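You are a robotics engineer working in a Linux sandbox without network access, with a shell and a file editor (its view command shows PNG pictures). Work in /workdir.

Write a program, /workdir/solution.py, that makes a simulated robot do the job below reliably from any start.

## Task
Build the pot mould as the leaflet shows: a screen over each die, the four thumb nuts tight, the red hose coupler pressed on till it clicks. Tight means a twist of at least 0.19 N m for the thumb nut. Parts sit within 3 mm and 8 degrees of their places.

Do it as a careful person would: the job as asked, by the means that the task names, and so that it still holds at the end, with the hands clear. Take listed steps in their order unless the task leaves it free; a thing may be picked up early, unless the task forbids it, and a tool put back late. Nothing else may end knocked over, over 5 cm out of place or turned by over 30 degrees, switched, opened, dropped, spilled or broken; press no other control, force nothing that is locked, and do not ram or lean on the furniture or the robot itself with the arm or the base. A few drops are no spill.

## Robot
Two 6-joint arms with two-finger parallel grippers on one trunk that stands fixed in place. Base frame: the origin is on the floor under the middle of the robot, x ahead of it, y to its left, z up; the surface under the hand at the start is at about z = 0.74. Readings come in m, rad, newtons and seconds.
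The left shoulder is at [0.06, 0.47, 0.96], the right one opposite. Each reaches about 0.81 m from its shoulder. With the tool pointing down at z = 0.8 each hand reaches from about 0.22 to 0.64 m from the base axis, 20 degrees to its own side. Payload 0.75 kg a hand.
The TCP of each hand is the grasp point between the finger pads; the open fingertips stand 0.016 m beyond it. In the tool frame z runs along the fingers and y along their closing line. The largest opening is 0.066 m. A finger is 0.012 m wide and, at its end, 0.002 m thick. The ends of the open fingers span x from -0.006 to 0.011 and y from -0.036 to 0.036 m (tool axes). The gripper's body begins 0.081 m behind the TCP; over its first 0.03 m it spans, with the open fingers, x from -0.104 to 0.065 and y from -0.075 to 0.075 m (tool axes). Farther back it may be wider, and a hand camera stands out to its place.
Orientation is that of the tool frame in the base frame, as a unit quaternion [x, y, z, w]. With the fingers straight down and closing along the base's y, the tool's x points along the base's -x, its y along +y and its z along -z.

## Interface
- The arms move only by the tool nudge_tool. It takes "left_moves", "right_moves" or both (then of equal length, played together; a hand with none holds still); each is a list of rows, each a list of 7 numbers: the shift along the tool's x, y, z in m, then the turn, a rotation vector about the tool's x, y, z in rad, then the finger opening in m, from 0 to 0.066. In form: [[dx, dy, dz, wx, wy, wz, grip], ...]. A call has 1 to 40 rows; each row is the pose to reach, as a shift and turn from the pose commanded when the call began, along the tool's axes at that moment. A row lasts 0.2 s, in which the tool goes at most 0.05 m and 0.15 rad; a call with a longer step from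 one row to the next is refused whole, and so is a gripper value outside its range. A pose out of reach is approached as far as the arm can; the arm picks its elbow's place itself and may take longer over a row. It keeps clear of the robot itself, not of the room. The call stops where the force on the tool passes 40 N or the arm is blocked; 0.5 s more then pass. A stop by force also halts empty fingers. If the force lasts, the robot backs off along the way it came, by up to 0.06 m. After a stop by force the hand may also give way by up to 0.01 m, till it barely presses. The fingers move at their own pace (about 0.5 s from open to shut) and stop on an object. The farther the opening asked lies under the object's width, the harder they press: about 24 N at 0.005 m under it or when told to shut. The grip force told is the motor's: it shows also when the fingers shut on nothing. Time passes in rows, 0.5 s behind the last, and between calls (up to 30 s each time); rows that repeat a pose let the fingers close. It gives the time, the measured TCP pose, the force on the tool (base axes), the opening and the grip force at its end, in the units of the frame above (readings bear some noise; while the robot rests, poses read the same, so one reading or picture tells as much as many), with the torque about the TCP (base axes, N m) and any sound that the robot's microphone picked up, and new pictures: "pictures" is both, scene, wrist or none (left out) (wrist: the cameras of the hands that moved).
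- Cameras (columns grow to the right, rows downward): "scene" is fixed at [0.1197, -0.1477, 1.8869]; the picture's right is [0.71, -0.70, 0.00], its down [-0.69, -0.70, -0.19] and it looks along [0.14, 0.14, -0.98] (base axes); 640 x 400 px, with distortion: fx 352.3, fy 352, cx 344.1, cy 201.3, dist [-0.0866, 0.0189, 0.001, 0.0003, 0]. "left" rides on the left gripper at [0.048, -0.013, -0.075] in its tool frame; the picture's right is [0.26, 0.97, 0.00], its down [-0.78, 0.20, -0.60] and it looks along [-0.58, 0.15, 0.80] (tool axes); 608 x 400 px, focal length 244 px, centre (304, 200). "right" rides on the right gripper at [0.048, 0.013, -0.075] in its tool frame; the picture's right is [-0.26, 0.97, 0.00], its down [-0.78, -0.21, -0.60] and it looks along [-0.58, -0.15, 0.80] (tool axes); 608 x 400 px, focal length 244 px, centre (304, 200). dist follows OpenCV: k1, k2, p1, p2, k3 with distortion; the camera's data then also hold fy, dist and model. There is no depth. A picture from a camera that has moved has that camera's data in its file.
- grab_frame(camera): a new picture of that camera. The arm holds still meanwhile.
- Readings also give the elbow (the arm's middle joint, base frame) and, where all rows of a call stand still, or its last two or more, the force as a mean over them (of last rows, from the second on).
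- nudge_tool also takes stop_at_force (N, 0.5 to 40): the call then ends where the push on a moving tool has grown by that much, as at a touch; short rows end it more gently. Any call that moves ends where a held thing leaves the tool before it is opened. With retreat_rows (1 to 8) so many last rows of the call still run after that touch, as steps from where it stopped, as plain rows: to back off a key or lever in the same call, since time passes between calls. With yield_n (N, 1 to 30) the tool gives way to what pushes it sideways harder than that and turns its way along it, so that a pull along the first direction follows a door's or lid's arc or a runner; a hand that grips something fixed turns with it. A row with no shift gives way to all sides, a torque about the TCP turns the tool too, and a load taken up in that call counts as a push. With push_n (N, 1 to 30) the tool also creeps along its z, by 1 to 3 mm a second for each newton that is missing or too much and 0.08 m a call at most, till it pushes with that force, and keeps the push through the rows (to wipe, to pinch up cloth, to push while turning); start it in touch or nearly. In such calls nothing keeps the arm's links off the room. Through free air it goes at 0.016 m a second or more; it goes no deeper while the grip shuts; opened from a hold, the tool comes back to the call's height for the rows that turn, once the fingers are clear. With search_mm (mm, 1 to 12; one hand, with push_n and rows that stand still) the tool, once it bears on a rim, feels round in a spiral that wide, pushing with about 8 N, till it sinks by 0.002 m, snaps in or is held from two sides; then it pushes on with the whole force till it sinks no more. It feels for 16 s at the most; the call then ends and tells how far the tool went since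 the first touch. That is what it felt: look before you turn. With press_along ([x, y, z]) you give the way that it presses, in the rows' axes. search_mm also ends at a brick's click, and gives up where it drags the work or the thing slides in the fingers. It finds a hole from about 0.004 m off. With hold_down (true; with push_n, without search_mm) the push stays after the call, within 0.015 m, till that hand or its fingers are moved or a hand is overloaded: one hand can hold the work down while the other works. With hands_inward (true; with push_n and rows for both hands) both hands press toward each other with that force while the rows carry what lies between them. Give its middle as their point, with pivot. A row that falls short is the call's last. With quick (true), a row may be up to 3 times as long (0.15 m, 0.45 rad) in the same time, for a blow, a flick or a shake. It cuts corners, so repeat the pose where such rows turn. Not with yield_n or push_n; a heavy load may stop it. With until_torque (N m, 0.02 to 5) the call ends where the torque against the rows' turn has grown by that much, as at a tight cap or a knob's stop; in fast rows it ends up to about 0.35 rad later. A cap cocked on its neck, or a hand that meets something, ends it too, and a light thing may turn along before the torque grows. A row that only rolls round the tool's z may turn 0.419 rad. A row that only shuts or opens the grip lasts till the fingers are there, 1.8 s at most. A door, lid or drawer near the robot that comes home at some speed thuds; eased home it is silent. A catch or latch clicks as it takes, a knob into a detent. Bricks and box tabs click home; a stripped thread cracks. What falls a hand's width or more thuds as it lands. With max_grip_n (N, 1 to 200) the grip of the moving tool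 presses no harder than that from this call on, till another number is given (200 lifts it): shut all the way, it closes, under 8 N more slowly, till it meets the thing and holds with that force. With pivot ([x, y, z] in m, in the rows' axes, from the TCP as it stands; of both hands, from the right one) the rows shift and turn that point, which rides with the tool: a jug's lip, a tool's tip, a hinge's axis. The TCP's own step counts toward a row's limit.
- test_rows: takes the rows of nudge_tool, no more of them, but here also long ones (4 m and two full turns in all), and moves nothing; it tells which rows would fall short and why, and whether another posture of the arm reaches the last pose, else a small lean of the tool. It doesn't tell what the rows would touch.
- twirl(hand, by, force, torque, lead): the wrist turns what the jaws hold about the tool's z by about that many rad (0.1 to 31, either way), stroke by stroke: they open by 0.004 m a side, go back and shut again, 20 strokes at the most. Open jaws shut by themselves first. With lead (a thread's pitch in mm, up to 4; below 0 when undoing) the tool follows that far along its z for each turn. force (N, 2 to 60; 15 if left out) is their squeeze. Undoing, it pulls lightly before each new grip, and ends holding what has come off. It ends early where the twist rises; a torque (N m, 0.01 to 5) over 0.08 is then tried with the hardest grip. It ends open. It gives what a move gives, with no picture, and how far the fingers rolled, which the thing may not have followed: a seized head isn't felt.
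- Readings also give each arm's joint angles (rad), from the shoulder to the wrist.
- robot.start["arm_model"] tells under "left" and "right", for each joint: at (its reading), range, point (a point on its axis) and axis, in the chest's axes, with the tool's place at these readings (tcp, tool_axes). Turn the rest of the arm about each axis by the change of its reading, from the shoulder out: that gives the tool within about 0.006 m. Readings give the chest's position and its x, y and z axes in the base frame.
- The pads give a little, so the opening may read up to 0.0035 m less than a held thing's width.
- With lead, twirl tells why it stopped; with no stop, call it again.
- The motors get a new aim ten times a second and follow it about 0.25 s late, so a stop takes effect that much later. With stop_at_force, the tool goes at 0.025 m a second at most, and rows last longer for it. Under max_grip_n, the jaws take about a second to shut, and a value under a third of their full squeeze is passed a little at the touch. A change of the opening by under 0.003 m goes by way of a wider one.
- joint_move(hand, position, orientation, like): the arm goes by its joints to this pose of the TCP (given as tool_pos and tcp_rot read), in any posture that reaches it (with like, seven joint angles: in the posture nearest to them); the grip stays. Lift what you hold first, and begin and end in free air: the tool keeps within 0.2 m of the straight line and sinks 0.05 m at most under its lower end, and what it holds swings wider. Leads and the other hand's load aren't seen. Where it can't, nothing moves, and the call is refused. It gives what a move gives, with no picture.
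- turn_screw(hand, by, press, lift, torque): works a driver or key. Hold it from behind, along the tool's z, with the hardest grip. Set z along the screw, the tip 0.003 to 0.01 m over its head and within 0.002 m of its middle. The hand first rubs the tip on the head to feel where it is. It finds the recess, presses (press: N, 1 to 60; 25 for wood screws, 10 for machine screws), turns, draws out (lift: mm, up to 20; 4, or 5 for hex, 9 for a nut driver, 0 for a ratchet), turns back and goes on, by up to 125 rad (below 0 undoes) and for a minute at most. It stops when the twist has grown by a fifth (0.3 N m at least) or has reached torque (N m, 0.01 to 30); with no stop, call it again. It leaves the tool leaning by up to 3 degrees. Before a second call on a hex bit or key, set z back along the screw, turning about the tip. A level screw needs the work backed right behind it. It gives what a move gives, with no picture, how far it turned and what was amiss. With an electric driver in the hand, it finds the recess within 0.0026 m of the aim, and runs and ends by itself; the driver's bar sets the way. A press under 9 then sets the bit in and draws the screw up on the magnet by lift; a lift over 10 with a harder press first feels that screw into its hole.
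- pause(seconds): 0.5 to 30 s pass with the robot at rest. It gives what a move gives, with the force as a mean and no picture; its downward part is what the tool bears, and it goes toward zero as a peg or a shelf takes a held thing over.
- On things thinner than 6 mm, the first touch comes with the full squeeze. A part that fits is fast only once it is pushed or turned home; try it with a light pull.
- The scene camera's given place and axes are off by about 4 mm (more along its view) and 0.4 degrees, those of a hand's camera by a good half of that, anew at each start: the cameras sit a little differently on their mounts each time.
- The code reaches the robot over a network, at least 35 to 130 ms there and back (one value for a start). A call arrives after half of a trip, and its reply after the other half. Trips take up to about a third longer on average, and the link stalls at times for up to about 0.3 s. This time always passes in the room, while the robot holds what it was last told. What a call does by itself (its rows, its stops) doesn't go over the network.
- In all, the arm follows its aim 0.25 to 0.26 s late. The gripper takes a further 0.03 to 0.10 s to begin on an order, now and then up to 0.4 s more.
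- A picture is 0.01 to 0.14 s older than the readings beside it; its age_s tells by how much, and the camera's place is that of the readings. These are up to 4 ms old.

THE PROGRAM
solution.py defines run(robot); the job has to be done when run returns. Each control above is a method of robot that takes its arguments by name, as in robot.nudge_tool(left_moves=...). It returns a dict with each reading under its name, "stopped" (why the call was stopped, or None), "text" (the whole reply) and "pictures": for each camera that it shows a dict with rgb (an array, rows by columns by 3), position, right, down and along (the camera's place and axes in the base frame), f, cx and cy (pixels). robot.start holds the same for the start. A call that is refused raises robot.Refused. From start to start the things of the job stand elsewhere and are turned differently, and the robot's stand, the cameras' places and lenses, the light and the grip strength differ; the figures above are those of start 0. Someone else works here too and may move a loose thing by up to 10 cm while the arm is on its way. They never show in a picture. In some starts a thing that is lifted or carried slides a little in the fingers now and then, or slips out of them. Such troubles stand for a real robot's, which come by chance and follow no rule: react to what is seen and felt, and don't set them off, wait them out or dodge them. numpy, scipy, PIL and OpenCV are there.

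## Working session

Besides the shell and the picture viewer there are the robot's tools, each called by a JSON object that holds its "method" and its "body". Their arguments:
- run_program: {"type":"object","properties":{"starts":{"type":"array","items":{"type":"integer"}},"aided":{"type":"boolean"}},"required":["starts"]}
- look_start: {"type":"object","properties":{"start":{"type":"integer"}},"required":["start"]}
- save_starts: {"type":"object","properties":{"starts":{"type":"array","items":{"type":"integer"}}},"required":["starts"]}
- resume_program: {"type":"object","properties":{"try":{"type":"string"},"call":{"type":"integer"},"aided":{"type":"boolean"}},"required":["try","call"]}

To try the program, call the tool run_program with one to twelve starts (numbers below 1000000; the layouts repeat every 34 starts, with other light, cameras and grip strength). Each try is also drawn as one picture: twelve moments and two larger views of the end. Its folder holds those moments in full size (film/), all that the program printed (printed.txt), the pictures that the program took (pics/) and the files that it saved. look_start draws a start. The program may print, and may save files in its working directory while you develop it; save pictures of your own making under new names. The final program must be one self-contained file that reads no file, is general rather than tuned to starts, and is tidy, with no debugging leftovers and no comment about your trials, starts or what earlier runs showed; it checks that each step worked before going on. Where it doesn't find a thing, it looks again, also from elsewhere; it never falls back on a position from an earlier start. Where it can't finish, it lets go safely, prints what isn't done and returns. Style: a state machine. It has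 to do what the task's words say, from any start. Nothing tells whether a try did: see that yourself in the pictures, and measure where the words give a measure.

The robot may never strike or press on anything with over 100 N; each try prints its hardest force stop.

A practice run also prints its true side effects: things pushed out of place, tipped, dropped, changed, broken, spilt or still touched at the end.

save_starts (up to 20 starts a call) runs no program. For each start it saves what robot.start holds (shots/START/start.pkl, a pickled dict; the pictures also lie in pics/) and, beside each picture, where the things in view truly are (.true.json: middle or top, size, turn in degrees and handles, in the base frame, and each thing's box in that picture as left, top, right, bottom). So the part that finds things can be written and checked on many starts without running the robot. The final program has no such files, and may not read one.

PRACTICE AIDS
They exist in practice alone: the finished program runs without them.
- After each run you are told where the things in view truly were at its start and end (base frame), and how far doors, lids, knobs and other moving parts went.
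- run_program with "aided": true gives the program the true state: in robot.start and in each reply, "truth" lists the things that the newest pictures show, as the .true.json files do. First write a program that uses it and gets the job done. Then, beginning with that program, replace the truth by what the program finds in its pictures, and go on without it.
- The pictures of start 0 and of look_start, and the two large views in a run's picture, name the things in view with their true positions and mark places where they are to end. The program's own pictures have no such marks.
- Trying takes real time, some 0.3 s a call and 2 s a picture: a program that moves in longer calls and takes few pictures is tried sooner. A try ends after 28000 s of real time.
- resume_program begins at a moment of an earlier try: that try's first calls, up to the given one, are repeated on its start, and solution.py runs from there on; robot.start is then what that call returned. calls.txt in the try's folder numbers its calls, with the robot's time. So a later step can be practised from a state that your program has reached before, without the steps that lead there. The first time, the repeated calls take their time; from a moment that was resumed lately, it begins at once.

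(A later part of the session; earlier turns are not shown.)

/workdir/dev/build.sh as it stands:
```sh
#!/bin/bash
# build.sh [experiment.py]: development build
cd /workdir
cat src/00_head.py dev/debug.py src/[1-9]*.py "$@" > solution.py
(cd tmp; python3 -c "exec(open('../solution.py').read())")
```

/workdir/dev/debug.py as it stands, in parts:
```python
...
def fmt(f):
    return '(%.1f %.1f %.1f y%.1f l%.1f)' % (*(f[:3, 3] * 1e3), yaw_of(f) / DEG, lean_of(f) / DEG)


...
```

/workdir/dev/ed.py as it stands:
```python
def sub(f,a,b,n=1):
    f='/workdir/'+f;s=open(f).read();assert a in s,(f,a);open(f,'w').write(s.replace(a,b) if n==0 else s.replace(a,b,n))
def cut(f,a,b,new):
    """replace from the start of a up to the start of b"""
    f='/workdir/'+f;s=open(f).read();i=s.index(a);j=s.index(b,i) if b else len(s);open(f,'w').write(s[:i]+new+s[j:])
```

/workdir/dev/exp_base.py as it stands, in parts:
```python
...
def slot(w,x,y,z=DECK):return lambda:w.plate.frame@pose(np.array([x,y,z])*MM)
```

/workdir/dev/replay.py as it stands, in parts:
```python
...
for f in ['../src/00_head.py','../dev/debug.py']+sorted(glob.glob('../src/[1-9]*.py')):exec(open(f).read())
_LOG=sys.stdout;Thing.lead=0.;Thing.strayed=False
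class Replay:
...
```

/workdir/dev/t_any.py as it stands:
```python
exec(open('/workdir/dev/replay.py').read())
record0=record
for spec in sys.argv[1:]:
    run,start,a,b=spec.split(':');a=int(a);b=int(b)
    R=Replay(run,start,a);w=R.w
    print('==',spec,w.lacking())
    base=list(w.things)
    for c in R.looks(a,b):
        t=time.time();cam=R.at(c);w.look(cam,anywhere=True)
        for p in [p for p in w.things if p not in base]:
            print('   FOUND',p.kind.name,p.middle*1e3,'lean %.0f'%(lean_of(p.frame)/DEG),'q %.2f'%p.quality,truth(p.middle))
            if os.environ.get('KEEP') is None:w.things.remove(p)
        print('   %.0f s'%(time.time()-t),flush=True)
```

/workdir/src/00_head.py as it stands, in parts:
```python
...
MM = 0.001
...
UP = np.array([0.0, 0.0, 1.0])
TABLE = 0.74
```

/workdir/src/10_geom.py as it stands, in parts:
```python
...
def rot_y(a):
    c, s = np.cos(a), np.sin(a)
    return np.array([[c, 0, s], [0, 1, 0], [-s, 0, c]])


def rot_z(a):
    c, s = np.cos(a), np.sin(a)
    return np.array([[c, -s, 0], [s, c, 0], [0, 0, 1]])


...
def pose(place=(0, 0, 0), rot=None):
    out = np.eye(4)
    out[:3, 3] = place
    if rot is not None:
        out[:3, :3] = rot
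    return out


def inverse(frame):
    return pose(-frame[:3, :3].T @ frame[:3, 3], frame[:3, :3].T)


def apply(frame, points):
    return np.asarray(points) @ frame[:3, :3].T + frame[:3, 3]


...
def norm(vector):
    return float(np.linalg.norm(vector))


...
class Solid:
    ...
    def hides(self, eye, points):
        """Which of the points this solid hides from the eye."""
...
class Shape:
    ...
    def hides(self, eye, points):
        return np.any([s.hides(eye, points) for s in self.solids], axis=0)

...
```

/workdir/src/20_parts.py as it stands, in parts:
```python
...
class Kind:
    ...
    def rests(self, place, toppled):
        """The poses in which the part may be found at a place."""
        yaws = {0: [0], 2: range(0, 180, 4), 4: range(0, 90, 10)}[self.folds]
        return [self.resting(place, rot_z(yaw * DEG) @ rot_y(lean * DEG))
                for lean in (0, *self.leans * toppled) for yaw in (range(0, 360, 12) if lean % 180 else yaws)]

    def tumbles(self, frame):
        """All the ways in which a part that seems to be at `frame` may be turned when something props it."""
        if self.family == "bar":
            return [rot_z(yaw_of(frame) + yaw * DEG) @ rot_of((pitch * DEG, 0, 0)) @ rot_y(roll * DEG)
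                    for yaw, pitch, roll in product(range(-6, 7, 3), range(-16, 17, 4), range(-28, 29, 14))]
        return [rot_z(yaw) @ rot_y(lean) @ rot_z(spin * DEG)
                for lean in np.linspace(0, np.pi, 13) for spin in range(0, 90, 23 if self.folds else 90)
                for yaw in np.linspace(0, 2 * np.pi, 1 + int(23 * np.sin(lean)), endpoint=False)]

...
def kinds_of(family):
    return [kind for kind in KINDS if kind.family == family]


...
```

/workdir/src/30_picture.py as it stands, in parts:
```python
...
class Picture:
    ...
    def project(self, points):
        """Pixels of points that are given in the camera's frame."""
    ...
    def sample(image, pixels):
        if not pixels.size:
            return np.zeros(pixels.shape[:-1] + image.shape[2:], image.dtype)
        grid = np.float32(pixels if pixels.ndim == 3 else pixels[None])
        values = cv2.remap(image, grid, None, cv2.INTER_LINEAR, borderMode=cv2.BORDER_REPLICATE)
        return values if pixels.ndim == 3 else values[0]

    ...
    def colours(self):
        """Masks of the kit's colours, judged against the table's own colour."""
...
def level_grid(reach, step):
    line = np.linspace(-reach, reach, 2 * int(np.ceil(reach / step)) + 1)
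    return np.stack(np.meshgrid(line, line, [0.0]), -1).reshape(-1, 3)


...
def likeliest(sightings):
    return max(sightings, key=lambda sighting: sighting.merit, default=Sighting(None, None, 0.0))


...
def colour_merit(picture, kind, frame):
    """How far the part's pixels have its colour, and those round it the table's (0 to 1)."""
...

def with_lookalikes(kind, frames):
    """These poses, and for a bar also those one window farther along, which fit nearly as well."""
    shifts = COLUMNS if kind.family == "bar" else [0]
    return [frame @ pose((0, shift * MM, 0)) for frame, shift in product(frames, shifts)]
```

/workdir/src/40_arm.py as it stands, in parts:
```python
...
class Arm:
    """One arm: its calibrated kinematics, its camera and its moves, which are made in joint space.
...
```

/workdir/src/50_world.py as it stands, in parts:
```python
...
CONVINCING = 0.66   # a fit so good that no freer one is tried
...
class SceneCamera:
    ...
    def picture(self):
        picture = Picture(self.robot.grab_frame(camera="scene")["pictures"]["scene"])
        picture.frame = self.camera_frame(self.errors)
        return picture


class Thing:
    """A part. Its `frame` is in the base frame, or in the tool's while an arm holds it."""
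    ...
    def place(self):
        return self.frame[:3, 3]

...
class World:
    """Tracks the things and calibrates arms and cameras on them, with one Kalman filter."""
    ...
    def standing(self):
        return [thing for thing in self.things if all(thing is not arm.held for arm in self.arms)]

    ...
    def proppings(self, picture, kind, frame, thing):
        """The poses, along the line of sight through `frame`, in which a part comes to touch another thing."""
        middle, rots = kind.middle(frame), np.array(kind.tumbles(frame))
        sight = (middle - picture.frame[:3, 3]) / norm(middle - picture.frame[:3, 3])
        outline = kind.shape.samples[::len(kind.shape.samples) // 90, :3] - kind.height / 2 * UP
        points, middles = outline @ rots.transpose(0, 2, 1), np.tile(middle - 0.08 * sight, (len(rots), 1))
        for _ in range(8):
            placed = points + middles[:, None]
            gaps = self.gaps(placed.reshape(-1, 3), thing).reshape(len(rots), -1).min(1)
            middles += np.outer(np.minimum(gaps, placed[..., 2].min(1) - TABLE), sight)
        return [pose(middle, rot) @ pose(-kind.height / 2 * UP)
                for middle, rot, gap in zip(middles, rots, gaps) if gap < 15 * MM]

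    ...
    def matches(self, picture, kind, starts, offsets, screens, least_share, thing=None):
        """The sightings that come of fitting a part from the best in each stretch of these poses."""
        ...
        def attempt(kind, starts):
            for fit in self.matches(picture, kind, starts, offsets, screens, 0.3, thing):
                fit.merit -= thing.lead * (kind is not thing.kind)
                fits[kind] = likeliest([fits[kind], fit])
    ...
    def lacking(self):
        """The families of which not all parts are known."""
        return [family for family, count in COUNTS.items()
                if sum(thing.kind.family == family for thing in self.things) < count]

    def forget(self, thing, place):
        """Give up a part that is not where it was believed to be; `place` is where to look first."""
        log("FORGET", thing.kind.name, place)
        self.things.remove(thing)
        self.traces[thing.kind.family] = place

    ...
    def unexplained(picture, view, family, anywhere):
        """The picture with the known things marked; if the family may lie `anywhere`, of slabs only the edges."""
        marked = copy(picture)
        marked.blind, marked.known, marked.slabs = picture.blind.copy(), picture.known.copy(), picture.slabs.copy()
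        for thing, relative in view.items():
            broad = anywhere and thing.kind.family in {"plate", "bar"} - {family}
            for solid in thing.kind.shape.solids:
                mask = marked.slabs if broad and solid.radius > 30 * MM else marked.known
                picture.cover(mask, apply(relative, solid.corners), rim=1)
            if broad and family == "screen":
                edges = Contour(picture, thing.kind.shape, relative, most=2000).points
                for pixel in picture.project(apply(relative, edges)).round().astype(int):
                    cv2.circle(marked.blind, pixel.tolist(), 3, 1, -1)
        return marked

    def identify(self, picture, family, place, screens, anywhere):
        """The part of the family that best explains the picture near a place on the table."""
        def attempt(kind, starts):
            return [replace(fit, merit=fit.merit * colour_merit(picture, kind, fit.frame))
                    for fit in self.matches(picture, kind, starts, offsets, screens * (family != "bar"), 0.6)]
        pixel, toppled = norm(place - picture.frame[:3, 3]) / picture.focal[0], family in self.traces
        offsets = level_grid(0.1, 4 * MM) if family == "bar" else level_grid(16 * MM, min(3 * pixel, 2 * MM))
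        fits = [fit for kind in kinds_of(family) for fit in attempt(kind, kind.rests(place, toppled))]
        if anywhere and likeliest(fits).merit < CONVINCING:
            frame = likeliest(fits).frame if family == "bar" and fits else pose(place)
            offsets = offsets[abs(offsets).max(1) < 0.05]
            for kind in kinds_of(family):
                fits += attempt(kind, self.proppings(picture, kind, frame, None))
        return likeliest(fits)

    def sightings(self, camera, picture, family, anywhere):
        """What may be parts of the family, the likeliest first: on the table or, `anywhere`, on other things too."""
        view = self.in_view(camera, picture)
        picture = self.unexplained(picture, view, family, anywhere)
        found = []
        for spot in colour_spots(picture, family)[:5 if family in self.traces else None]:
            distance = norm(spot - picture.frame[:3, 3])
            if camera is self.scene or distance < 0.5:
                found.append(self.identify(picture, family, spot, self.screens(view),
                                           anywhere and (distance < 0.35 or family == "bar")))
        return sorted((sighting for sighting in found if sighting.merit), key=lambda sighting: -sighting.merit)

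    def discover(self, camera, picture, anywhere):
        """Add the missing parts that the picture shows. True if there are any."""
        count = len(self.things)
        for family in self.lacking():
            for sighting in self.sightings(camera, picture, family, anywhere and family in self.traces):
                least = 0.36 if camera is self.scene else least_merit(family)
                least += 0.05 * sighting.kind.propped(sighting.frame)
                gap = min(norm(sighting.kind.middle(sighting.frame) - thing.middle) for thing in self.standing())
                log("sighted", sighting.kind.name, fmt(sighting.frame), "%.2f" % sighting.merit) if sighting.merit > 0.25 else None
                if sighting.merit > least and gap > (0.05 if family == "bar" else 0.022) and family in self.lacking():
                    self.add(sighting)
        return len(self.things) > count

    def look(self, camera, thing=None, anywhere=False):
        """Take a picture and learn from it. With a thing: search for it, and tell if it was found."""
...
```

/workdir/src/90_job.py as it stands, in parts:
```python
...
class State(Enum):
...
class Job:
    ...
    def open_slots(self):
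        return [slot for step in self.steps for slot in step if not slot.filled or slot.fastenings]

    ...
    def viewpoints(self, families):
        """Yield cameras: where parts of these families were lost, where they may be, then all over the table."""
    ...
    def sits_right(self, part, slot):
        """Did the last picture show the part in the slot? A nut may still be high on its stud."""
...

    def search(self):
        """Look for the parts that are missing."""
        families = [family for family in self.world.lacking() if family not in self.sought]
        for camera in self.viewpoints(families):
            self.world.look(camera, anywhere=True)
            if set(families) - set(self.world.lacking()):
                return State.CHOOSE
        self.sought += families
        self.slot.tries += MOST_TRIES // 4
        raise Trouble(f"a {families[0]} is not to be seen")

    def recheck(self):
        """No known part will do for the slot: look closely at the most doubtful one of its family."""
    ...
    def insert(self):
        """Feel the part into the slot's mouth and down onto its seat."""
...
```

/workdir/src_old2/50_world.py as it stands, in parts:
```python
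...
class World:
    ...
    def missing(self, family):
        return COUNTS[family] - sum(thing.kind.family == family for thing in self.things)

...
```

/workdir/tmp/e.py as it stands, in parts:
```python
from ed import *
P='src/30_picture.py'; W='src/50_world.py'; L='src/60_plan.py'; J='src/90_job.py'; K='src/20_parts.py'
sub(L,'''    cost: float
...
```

View /workdir/tmp/a.png

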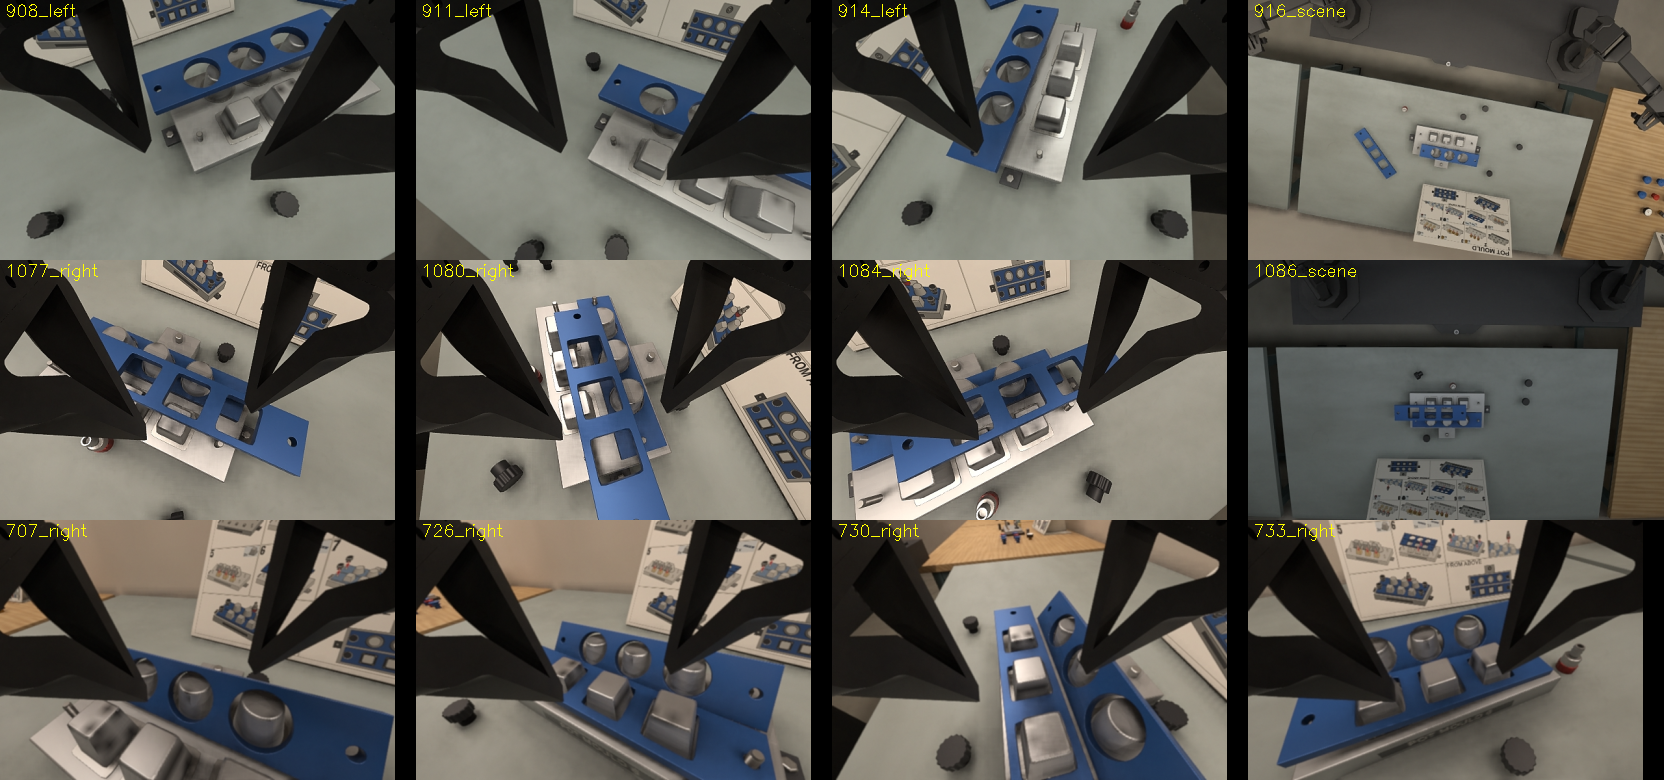

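```bash
cd /workdir && PYTHONPATH=dev python3 - <<'E'
from ed import *
cut('src/20_parts.py','    def tumbles(self, frame):','        return [rot_z(yaw) @ rot_y(lean) @ rot_z(spin','''    def tumbles(self):
        """All the ways in which a small part may be turned when something props it."""
''')
sub('src/30_picture.py','def with_lookalikes(','''def bar_poses(picture, kind, place):
    """Poses at any height and lean, seen against the table near a place, in which a bar covers the spare blue."""
    face = np.mgrid[-25:26:10, -126:127:9, 9:10].reshape(3, -1).T * MM
    face = face[kind.shape.hides(100 * UP, face - 5 * MM * UP)]
    gain = picture.mask("blue") - (1 - picture.colours["blue"]) * (picture.blind == 0) * np.float32(0.7)
    eye, view, random = picture.frame[:3, 3], inverse(picture.frame), np.random.default_rng(0)
    centre, span = np.r_[place[:2], 0.04, 0, 0, 0], np.array([0.15, 0.15, 0.04, 1.6, 0.3, 0.6])
    found = []
    for _ in range(4):
        guesses = centre + span * random.uniform(-1, 1, (3000, 6))
        for spread in np.geomspace(0.25, 0.02, 14):
            rots = Rotation.from_euler("ZXY", guesses[:, 3:]).as_matrix()
            places = np.insert(guesses[:, :2], 2, TABLE, axis=1)
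            places += (eye - places) * guesses[:, 2:3].clip(0, 0.08) / (eye[2] - TABLE)
            points = apply(view, face @ rots.transpose(0, 2, 1) + places[:, None])
            areas = ((eye - places) * rots[..., 2]).sum(1, keepdims=True) / points[..., 2].clip(0.05) ** 3
            best = np.argsort(-(picture.sample(gain, picture.project(points)) * areas.clip(0)).sum(1))[:25]
            guesses = np.repeat(guesses[best], 20, 0) + spread * random.normal(size=(500, 6)) * span.clip(max=0.6)
        found.append(pose(places[best[0]], rots[best[0]]))
    return found


def with_lookalikes(''')
sub('src/50_world.py','''        middle, rots = kind.middle(frame), np.array(kind.tumbles(frame))
''','''        if kind.family == "bar":
            return bar_poses(picture, kind, kind.middle(frame))
        middle, rots = kind.middle(frame), np.array(kind.tumbles())
''')
sub('src/50_world.py','''            broad = anywhere and thing.kind.family in {"plate", "bar"} - {family}
            for solid in thing.kind.shape.solids:
                mask = marked.slabs if broad and solid.radius > 30 * MM else marked.known
''','''            broad = anywhere and thing.kind.family != family and (thing.kind.radius > 0.1 or family == "bar")
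            for solid in thing.kind.shape.solids:
                mask = marked.slabs if broad and (solid.radius > 30 * MM or family == "bar") else marked.known
''')
sub('src/50_world.py','''            frame = likeliest(fits).frame if family == "bar" and fits else pose(place)
            offsets = offsets[abs(offsets).max(1) < 0.05]
            for kind in kinds_of(family):
                fits += attempt(kind, self.proppings(picture, kind, frame, None))
''','''            offsets = offsets[abs(offsets).max(1) < 0.02]
            for kind in kinds_of(family):
                fits += attempt(kind, self.proppings(picture, kind, pose(place), None))
''')
sub('dev/replay.py','Thing.strayed=False','Thing.strayed=False;Thing.unseen=0;World.misgrasps=[];Arm.hold=0')
E
OMP_NUM_THREADS=1 timeout 550 python3 dev/t_any.py 025:122:847:866 025:108:1018:1034 2>&1 | cut -c1-230 | head -90
```

```text
== 025:122:847:866 ['bar']
[849 0s] sighted round-hole bar (574.5 57.4 808.5 y-0.6 l0.3) 0.78
[849 0s] sighted round-hole bar (574.5 57.4 808.5 y-0.6 l0.3) 0.78
[849 0s] sighted round-hole bar (574.5 57.4 808.5 y-0.6 l0.3) 0.78
[849 0s] sighted round-hole bar (574.5 57.5 808.5 y-0.6 l0.2) 0.76
[849 0s]   look v0849_l merit 0.51 shake 0.2mm 0.05deg screen14:0.32/0.69 screen15:0.34/1.00 screen17:0.37/1.00
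   17 s
[852 0s] sighted round-hole bar (575.1 58.0 808.2 y-0.3 l0.5) 0.58
[852 0s]   look v0852_l merit 0.54 shake 0.1mm 0.05deg screen17:0.35/0.90
   4 s
[855 0s] sighted round-hole bar (574.1 57.6 809.3 y-0.5 l0.1) 0.72
[855 0s] sighted round-hole bar (574.1 57.6 809.3 y-0.5 l0.1) 0.72
[855 0s] sighted round-hole bar (574.1 57.6 809.3 y-0.5 l0.1) 0.72
[855 0s] sighted round-hole bar (574.1 57.6 809.4 y-0.5 l0.1) 0.72
[855 0s]   look v0855_l merit 0.56 shake 0.1mm 0.03deg screen14:0.32/0.80 screen15:0.33/0.95
   18 s
[860 0s] sighted round-hole bar (575.7 56.9 807.5 y-1.2 l1.2) 0.71
[860 0s] sighted round-hole bar (573.2 59.4 813.7 y0.8 l6.3) 0.45
[860 0s] sighted round-hole bar (573.2 59.8 814.4 y0.9 l7.8) 0.44
[860 0s]   look v0860_l merit 0.46 shake 0.1mm 0.02deg screen14:0.29/0.99 screen15:0.31/1.00 screen17:0.27/1.00
   12 s
[863 0s] sighted round-hole bar (574.3 57.7 809.1 y-0.5 l0.1) 0.75
[863 0s] sighted round-hole bar (574.3 57.7 809.1 y-0.5 l0.1) 0.75
[863 0s] sighted round-hole bar (574.3 57.7 809.1 y-0.5 l0.1) 0.75
[863 0s]   look v0863_l merit 0.50 shake 0.2mm 0.05deg screen14:0.38/0.66 screen17:0.35/1.00
   14 s
[866 0s] sighted round-hole bar (574.9 57.5 808.5 y-0.7 l0.3) 0.78
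[866 0s] sighted round-hole bar (571.5 57.6 808.8 y-0.3 l7.4) 0.45
[866 0s] sighted round-hole bar (571.7 57.4 808.6 y-0.3 l7.5) 0.44
[866 0s] sighted round-hole bar (573.2 57.3 807.2 y-0.1 l8.4) 0.39
[866 0s]   look v0866_l merit 0.47 shake 0.1mm 0.02deg screen14:0.32/0.99 screen15:0.33/1.00 screen17:0.29/1.00
   16 s
== 025:108:1018:1034 ['bar']
[1020 0s] sighted square-hole bar (490.5 -129.5 809.7 y0.3 l0.3) 0.74
[1020 0s] sighted square-hole bar (490.5 -129.6 809.7 y0.4 l0.3) 0.74
[1020 0s]   look v1020_r merit 0.57 shake 0.2mm 0.05deg screen17:0.33/0.43
   9 s
[1023 0s]   seek thumb nut ['t88 0.74'] [ 1.56 -0.88  3.52] 
[1023 0s] sighted square-hole bar (490.4 -129.9 810.4 y0.2 l0.4) 0.67
[1023 0s] sighted square-hole bar (490.4 -129.9 810.4 y0.2 l0.4) 0.67
[1023 0s] sighted square-hole bar (490.4 -129.9 810.4 y0.2 l0.4) 0.67
[1023 0s]   look v1023_r merit 0.56 shake 0.2mm 0.07deg screen16:0.31/0.76
   14 s
[1026 0s] sighted square-hole bar (490.4 -129.6 809.6 y0.3 l0.4) 0.72
[1026 0s] sighted square-hole bar (490.4 -129.6 809.6 y0.3 l0.4) 0.72
[1026 0s] sighted square-hole bar (493.6 -184.6 796.8 y3.8 l25.8) 0.34
[1026 0s] sighted square-hole bar (490.9 -129.9 808.0 y-1.6 l12.7) 0.31
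[1026 0s]   look v1026_r merit 0.57 shake 0.2mm 0.03deg
   17 s
[1031 0s] sighted square-hole bar (490.4 -129.6 809.7 y0.3 l0.3) 0.74
[1031 0s] sighted square-hole bar (490.4 -129.6 809.6 y0.3 l0.3) 0.73
[1031 0s]   look v1031_r merit 0.58 shake 0.1mm 0.02deg screen17:0.34/0.36
   9 s
[1034 0s] sighted square-hole bar (490.5 -129.7 810.0 y0.3 l0.1) 0.75
[1034 0s] sighted square-hole bar (490.5 -129.8 810.0 y0.3 l0.2) 0.73
[1034 0s] sighted square-hole bar (490.5 -129.8 810.0 y0.3 l0.2) 0.73
[1034 0s]   look v1034_r merit 0.55 shake 0.2mm 0.07deg screen16:0.37/0.66
   12 s
```

```bash
cd /workdir && PYTHONPATH=dev python3 - <<'E'
from ed import *
cut('src/50_world.py','    def identify(','    def sightings(','''    def identify(self, picture, family, place, screens, anywhere):
        """The part of the family that best explains the picture near a place on the table."""
        def attempt(kind, starts, offsets, screens):
            return [replace(fit, merit=fit.merit * colour_merit(picture, kind, fit.frame))
                    for fit in self.matches(picture, kind, starts, offsets, screens, 0.6)]
        pixel = norm(place - picture.frame[:3, 3]) / picture.focal[0]
        near = level_grid(16 * MM, min(3 * pixel, 2 * MM)), screens
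        wide = (level_grid(0.1, 4 * MM), []) if family == "bar" else near
        fits = [fit for kind in kinds_of(family)
                for fit in attempt(kind, kind.rests(place, toppled=family in self.traces), *wide)]
        if anywhere and likeliest(fits).merit < CONVINCING:
            fits += [fit for kind in kinds_of(family)
                     for fit in attempt(kind, self.proppings(picture, kind, pose(place), None), *near)]
        return likeliest(fits)

''')
sub('src/50_world.py','''                gap = min(norm(sighting.kind.middle(sighting.frame) - thing.middle) for thing in self.standing())
''','''                apart = all(norm(sighting.kind.middle(sighting.frame) - thing.middle) > 0.022
                            for thing in self.standing() if family != "bar" or thing.kind.family == "bar")
''')
sub('src/50_world.py','''least and gap > (0.05 if family == "bar" else 0.022) and family''','''least and apart and family''')
E
grep -n "apart" -B6 -A6 src/50_world.py | cut -c1-150; grep -n "sits.*bar" runs/020_start*/log.txt | head -8 | cut -c1-150
```

```text
1-# ---------------------------------------------------------------------------------------------
2-# What is believed about the cameras, the arms and the things
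3-# ---------------------------------------------------------------------------------------------
4-
5:NEAR = 0.27         # from how far a hand's camera tells the kinds apart for sure
6-CONVINCING = 0.66   # a fit so good that no freer one is tried
7-
8-
9-def least_merit(family):
10-    """How well a part must fit to count as found. Steel stands out little from the table."""
11-    return 0.43 if family in ("screen", "coupler") else 0.5
--
382-        """Add the missing parts that the picture shows. True if there are any."""
383-        count = len(self.things)
384-        for family in self.lacking():
385-            for sighting in self.sightings(camera, picture, family, anywhere and family in self.traces):
386-                least = 0.36 if camera is self.scene else least_merit(family)
387-                least += 0.05 * sighting.kind.propped(sighting.frame)
388:                apart = all(norm(sighting.kind.middle(sighting.frame) - thing.middle) > 0.022
389-                            for thing in self.standing() if family != "bar" or thing.kind.family == "bar")
390-                log("sighted", sighting.kind.name, fmt(sighting.frame), "%.2f" % sighting.merit) if sighting.merit > 0.25 else None
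391:                if sighting.merit > least and apart and family in self.lacking():
392-                    self.add(sighting)
393-        return len(self.things) > count
394-
395-    def look(self, camera, thing=None, anywhere=False):
396-        """Take a picture and learn from it. With a thing: search for it, and tell if it was found."""
397-        picture = camera.picture()
runs/020_start11/log.txt:597:[567 716s]   sits round-hole bar (0.3 -0.3 0.1 y0.1 l0.1) 0.90/0.27 [('round screen', [0.527, -0.02, 0.79], -14.0, 0, [0.
runs/020_start11/log.txt:637:[605 762s]   sits square-hole bar (-0.1 0.3 -0.2 y0.2 l0.8) 0.88/0.47 [('square die', [0.463, -0.02, 0.789], 0.0, 0, [0.7
runs/020_start13/log.txt:699:[659 897s]   sits round-hole bar (-0.3 0.5 0.5 y0.2 l0.2) 0.92/0.49 [('round screen', [0.527, 0.08, 0.79], -24.0, 0, [0.7
runs/020_start13/log.txt:739:[697 946s]   sits square-hole bar (-0.2 -0.2 0.1 y-0.2 l0.4) 0.90/0.36 [('square die', [0.463, 0.08, 0.789], 91.0, 0, [0.
runs/020_start14/log.txt:763:[709 877s]   sits round-hole bar (-0.5 0.6 0.0 y0.1 l0.3) 0.90/0.29 [('round die', [0.527, -0.02, 0.789], 162.0, 0, [0.77
runs/020_start14/log.txt:804:[748 931s]   sits square-hole bar (-0.2 0.5 0.3 y0.1 l0.4) 0.92/0.45 [('square die', [0.463, -0.02, 0.789], 90.0, 0, [0.7
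runs/020_start15/log.txt:597:[560 697s]   sits round-hole bar (0.3 -0.4 -0.1 y0.1 l0.1) 0.91/0.34 [('round die', [0.477, -0.07, 0.789], -17.0, 0, [0.7
runs/020_start15/log.txt:663:[620 772s]   sits square-hole bar (0.1 0.0 0.2 y-0.1 l0.8) 0.89/0.44 [('square die', [0.413, -0.07, 0.789], -180.0, 0, [0
```

```bash
cd /workdir && PYTHONPATH=dev python3 - <<'E'
from ed import *
sub('src/50_world.py','''                apart = all(norm(sighting.kind.middle(sighting.frame) - thing.middle) > 0.022
''','''                apart = all(norm(sighting.kind.middle(sighting.frame) - thing.middle) > spacing
''')
sub('src/50_world.py','''        for family in self.lacking():
            for sighting in self.sightings(''','''        for family in self.lacking():
            spacing = 0.05 if family == "bar" else 0.022
            for sighting in self.sightings(''')
sub('dev/t_any.py','''    print('==',spec''','''    if os.environ.get('LOSE'):
        t=[t for t in w.things if t.kind.name.startswith(os.environ['LOSE'])];t=([x for x in t if x.slot] or t)[-1];print('lose',fmt(t.frame));w.forget(t,t.middle)
        for a_ in w.arms:a_.held=None
    print('==',spec''')
E
export OMP_NUM_THREADS=1; (LOSE=round-hole timeout 550 python3 dev/t_any.py 025:110:672:680 2>&1 | cut -c1-200 | uniq | head -30) & (LOSE=square-hole timeout 550 python3 dev/t_any.py 025:110:672:680  025:110:745:756 2>&1 | cut -c1-200 | uniq | head -50) ; wait
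```

```text
lose (530.1 -76.1 773.8 y0.1 l1.2)
[670 0s] FORGET round-hole bar [ 0.53 -0.08  0.78]
== 025:110:672:680 ['bar']
[673 0s] sighted round-hole bar (524.3 -76.1 795.8 y-0.4 l51.2) 0.60
[673 0s] sighted round-hole bar (524.8 -75.8 795.7 y-0.8 l51.6) 0.51
[673 0s]   look v0673_r merit 0.63 shake 0.1mm 0.02deg
   FOUND round-hole bar [520.8  -76.13 798.76] lean 51 q 0.72 [('round die', [0.527, -0.07, 0.789], -117.0, 0, [0.772, 0.806]), ('round screen', [0.528, -0.071, 0.79], -36.0, 0, [0.772, 0.809]), ('rou
   13 s
[676 0s] sighted round-hole bar (524.2 -76.9 798.4 y-0.2 l50.4) 0.53
[676 0s] sighted round-hole bar (525.8 -71.2 791.2 y-1.8 l27.9) 0.40
[676 0s]   look v0676_r merit 0.37 shake 0.2mm 0.06deg bar1:0.22/0.59 screen15:0.26/0.71 screen16:0.19/0.80 screen18:0.23/1.00
   11 s
[679 0s]   seek thumb nut ['t0 0.30'] [10.3   1.96 -0.  ] 
[679 0s] FORGET thumb nut [ 0.6  -0.13  0.75]
[679 0s] sighted round-hole bar (525.1 -76.1 795.2 y-0.9 l51.9) 0.48
[679 0s] sighted round-hole bar (526.4 -76.4 794.9 y-1.5 l55.3) 0.47
[679 0s] sighted round-hole bar (526.4 -76.4 794.8 y-1.5 l55.3) 0.47
[679 0s]   look v0679_r merit 0.44 shake 0.4mm 0.05deg screen14:0.26/0.43 screen15:0.37/0.78 screen17:0.19/0.89
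   20 s
lose (466.8 -75.3 774.3 y-0.0 l0.0)
[670 0s] FORGET square-hole bar [ 0.47 -0.08  0.78]
== 025:110:672:680 ['bar']
[673 0s] sighted square-hole bar (464.2 -75.4 784.5 y1.4 l5.5) 0.57
[673 0s] sighted square-hole bar (464.2 -75.5 784.5 y1.4 l5.5) 0.56
[673 0s] sighted square-hole bar (461.5 -75.3 787.1 y4.1 l8.5) 0.32
[673 0s]   look v0673_r merit 0.56 shake 0.1mm 0.07deg screen14:0.34/0.39 bar18:0.20/0.42
   FOUND square-hole bar [464.19 -75.89 789.05] lean 5 q 0.76 [('square screen', [0.462, -0.07, 0.79], 90.0, 0, [0.772, 0.809]), ('square die', [0.463, -0.07, 0.789], -180.0, 0, [0.772, 0.806]), ('squ
   21 s
[676 0s] sighted square-hole bar (464.0 -75.2 784.3 y1.4 l5.5) 0.59
[676 0s] sighted square-hole bar (463.7 -76.1 785.7 y1.1 l4.7) 0.49
[676 0s] sighted square-hole bar (465.0 -81.0 799.9 y-0.3 l32.2) 0.26
[676 0s]   look v0676_r merit 0.61 shake 0.2mm 0.08deg screen17:0.35/0.44
   FOUND square-hole bar [464.14 -75.63 788.92] lean 5 q 0.88 [('square screen', [0.462, -0.07, 0.79], 90.0, 0, [0.772, 0.809]), ('square die', [0.463, -0.07, 0.789], -180.0, 0, [0.772, 0.806]), ('squ
   18 s
[679 0s] sighted square-hole bar (464.6 -75.1 784.0 y1.2 l5.4) 0.74
[679 0s] sighted square-hole bar (464.6 -75.0 784.0 y1.2 l5.3) 0.73
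[679 0s] sighted square-hole bar (464.6 -75.1 784.0 y1.2 l5.4) 0.73
[679 0s]   look v0679_r merit 0.64 shake 0.2mm 0.05deg nut9:0.06/0.58 screen17:0.27/0.41
   FOUND square-hole bar [464.57 -75.51 788.59] lean 5 q 0.86 [('square screen', [0.462, -0.07, 0.79], 90.0, 0, [0.772, 0.809]), ('square die', [0.463, -0.07, 0.789], -180.0, 0, [0.772, 0.806]), ('squ
   20 s
lose (466.4 -75.5 774.1 y-0.1 l0.4)
[744 0s] FORGET square-hole bar [ 0.47 -0.08  0.78]
== 025:110:745:756 ['bar', 'nut']
[747 0s] sighted square-hole bar (466.6 -72.6 780.8 y0.6 l7.7) 0.39
[747 0s] sighted square-hole bar (462.2 -73.0 790.2 y-1.4 l2.9) 0.33
[747 0s] sighted square-hole bar (462.9 -73.7 788.3 y-1.2 l9.0) 0.29
[747 0s] sighted thumb nut (396.9 150.3 767.5 y95.2 l178.1) 0.68
[747 0s] sighted thumb nut (497.6 59.5 748.0 y98.0 l70.3) 0.53
[747 0s] sighted thumb nut (499.0 59.5 748.1 y104.5 l70.9) 0.52
[747 0s]   look v0747_l merit 0.38 shake 0.2mm 0.03deg screen11:0.37/0.82 screen12:0.22/0.41 screen15:0.26/0.43 bar16:0.18/0.61
   FOUND thumb nut [396.98 151.15 754.24] lean 178 q 0.65 
   16 s
[750 0s] sighted thumb nut (437.4 -114.6 753.3 y87.6 l89.7) 0.40
[750 0s] sighted thumb nut (440.9 -215.5 748.4 y100.7 l72.1) 0.32
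[750 0s]   look v0750_l merit 0.49 shake 0.2mm 0.07deg screen9:0.32/0.71 screen10:0.33/0.89
   15 s
[756 0s] sighted thumb nut (424.2 -82.4 765.4 y-92.1 l85.0) 0.34
[756 0s] sighted thumb nut (446.4 -214.2 748.3 y121.1 l71.9) 0.33
[756 0s] sighted thumb nut (421.9 -61.7 750.5 y0.1 l40.9) 0.31
[756 0s] sighted thumb nut (388.0 -100.0 745.7 y-0.1 l45.2) 0.26
[756 0s]   look v0756_l merit 0.56 shake 0.1mm 0.05deg
   20 s
```

```bash
cd /workdir && PYTHONPATH=dev python3 - <<'E'
from ed import *
cut('src/90_job.py','    def search(self):','        self.sought += families','''    def search(self):
        """Look for the parts that are missing. One may have fallen right into a slot."""
        world = self.world
        families = [family for family in world.lacking() if family not in self.sought]
        for camera in self.viewpoints(families):
            world.look(camera, anywhere=True)
            if set(families) - set(world.lacking()):
                part = world.things[-1]
                part.slot = next((slot for slot in self.open_slots()
                                  if slot.kind is part.kind and self.sits_right(part, slot)), None)
                return State.CHOOSE
''')
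E
python3 dev/clean.py tmp/clean.py; dev/build.sh
```

```text
LONG 1409 122
2363 lines
```

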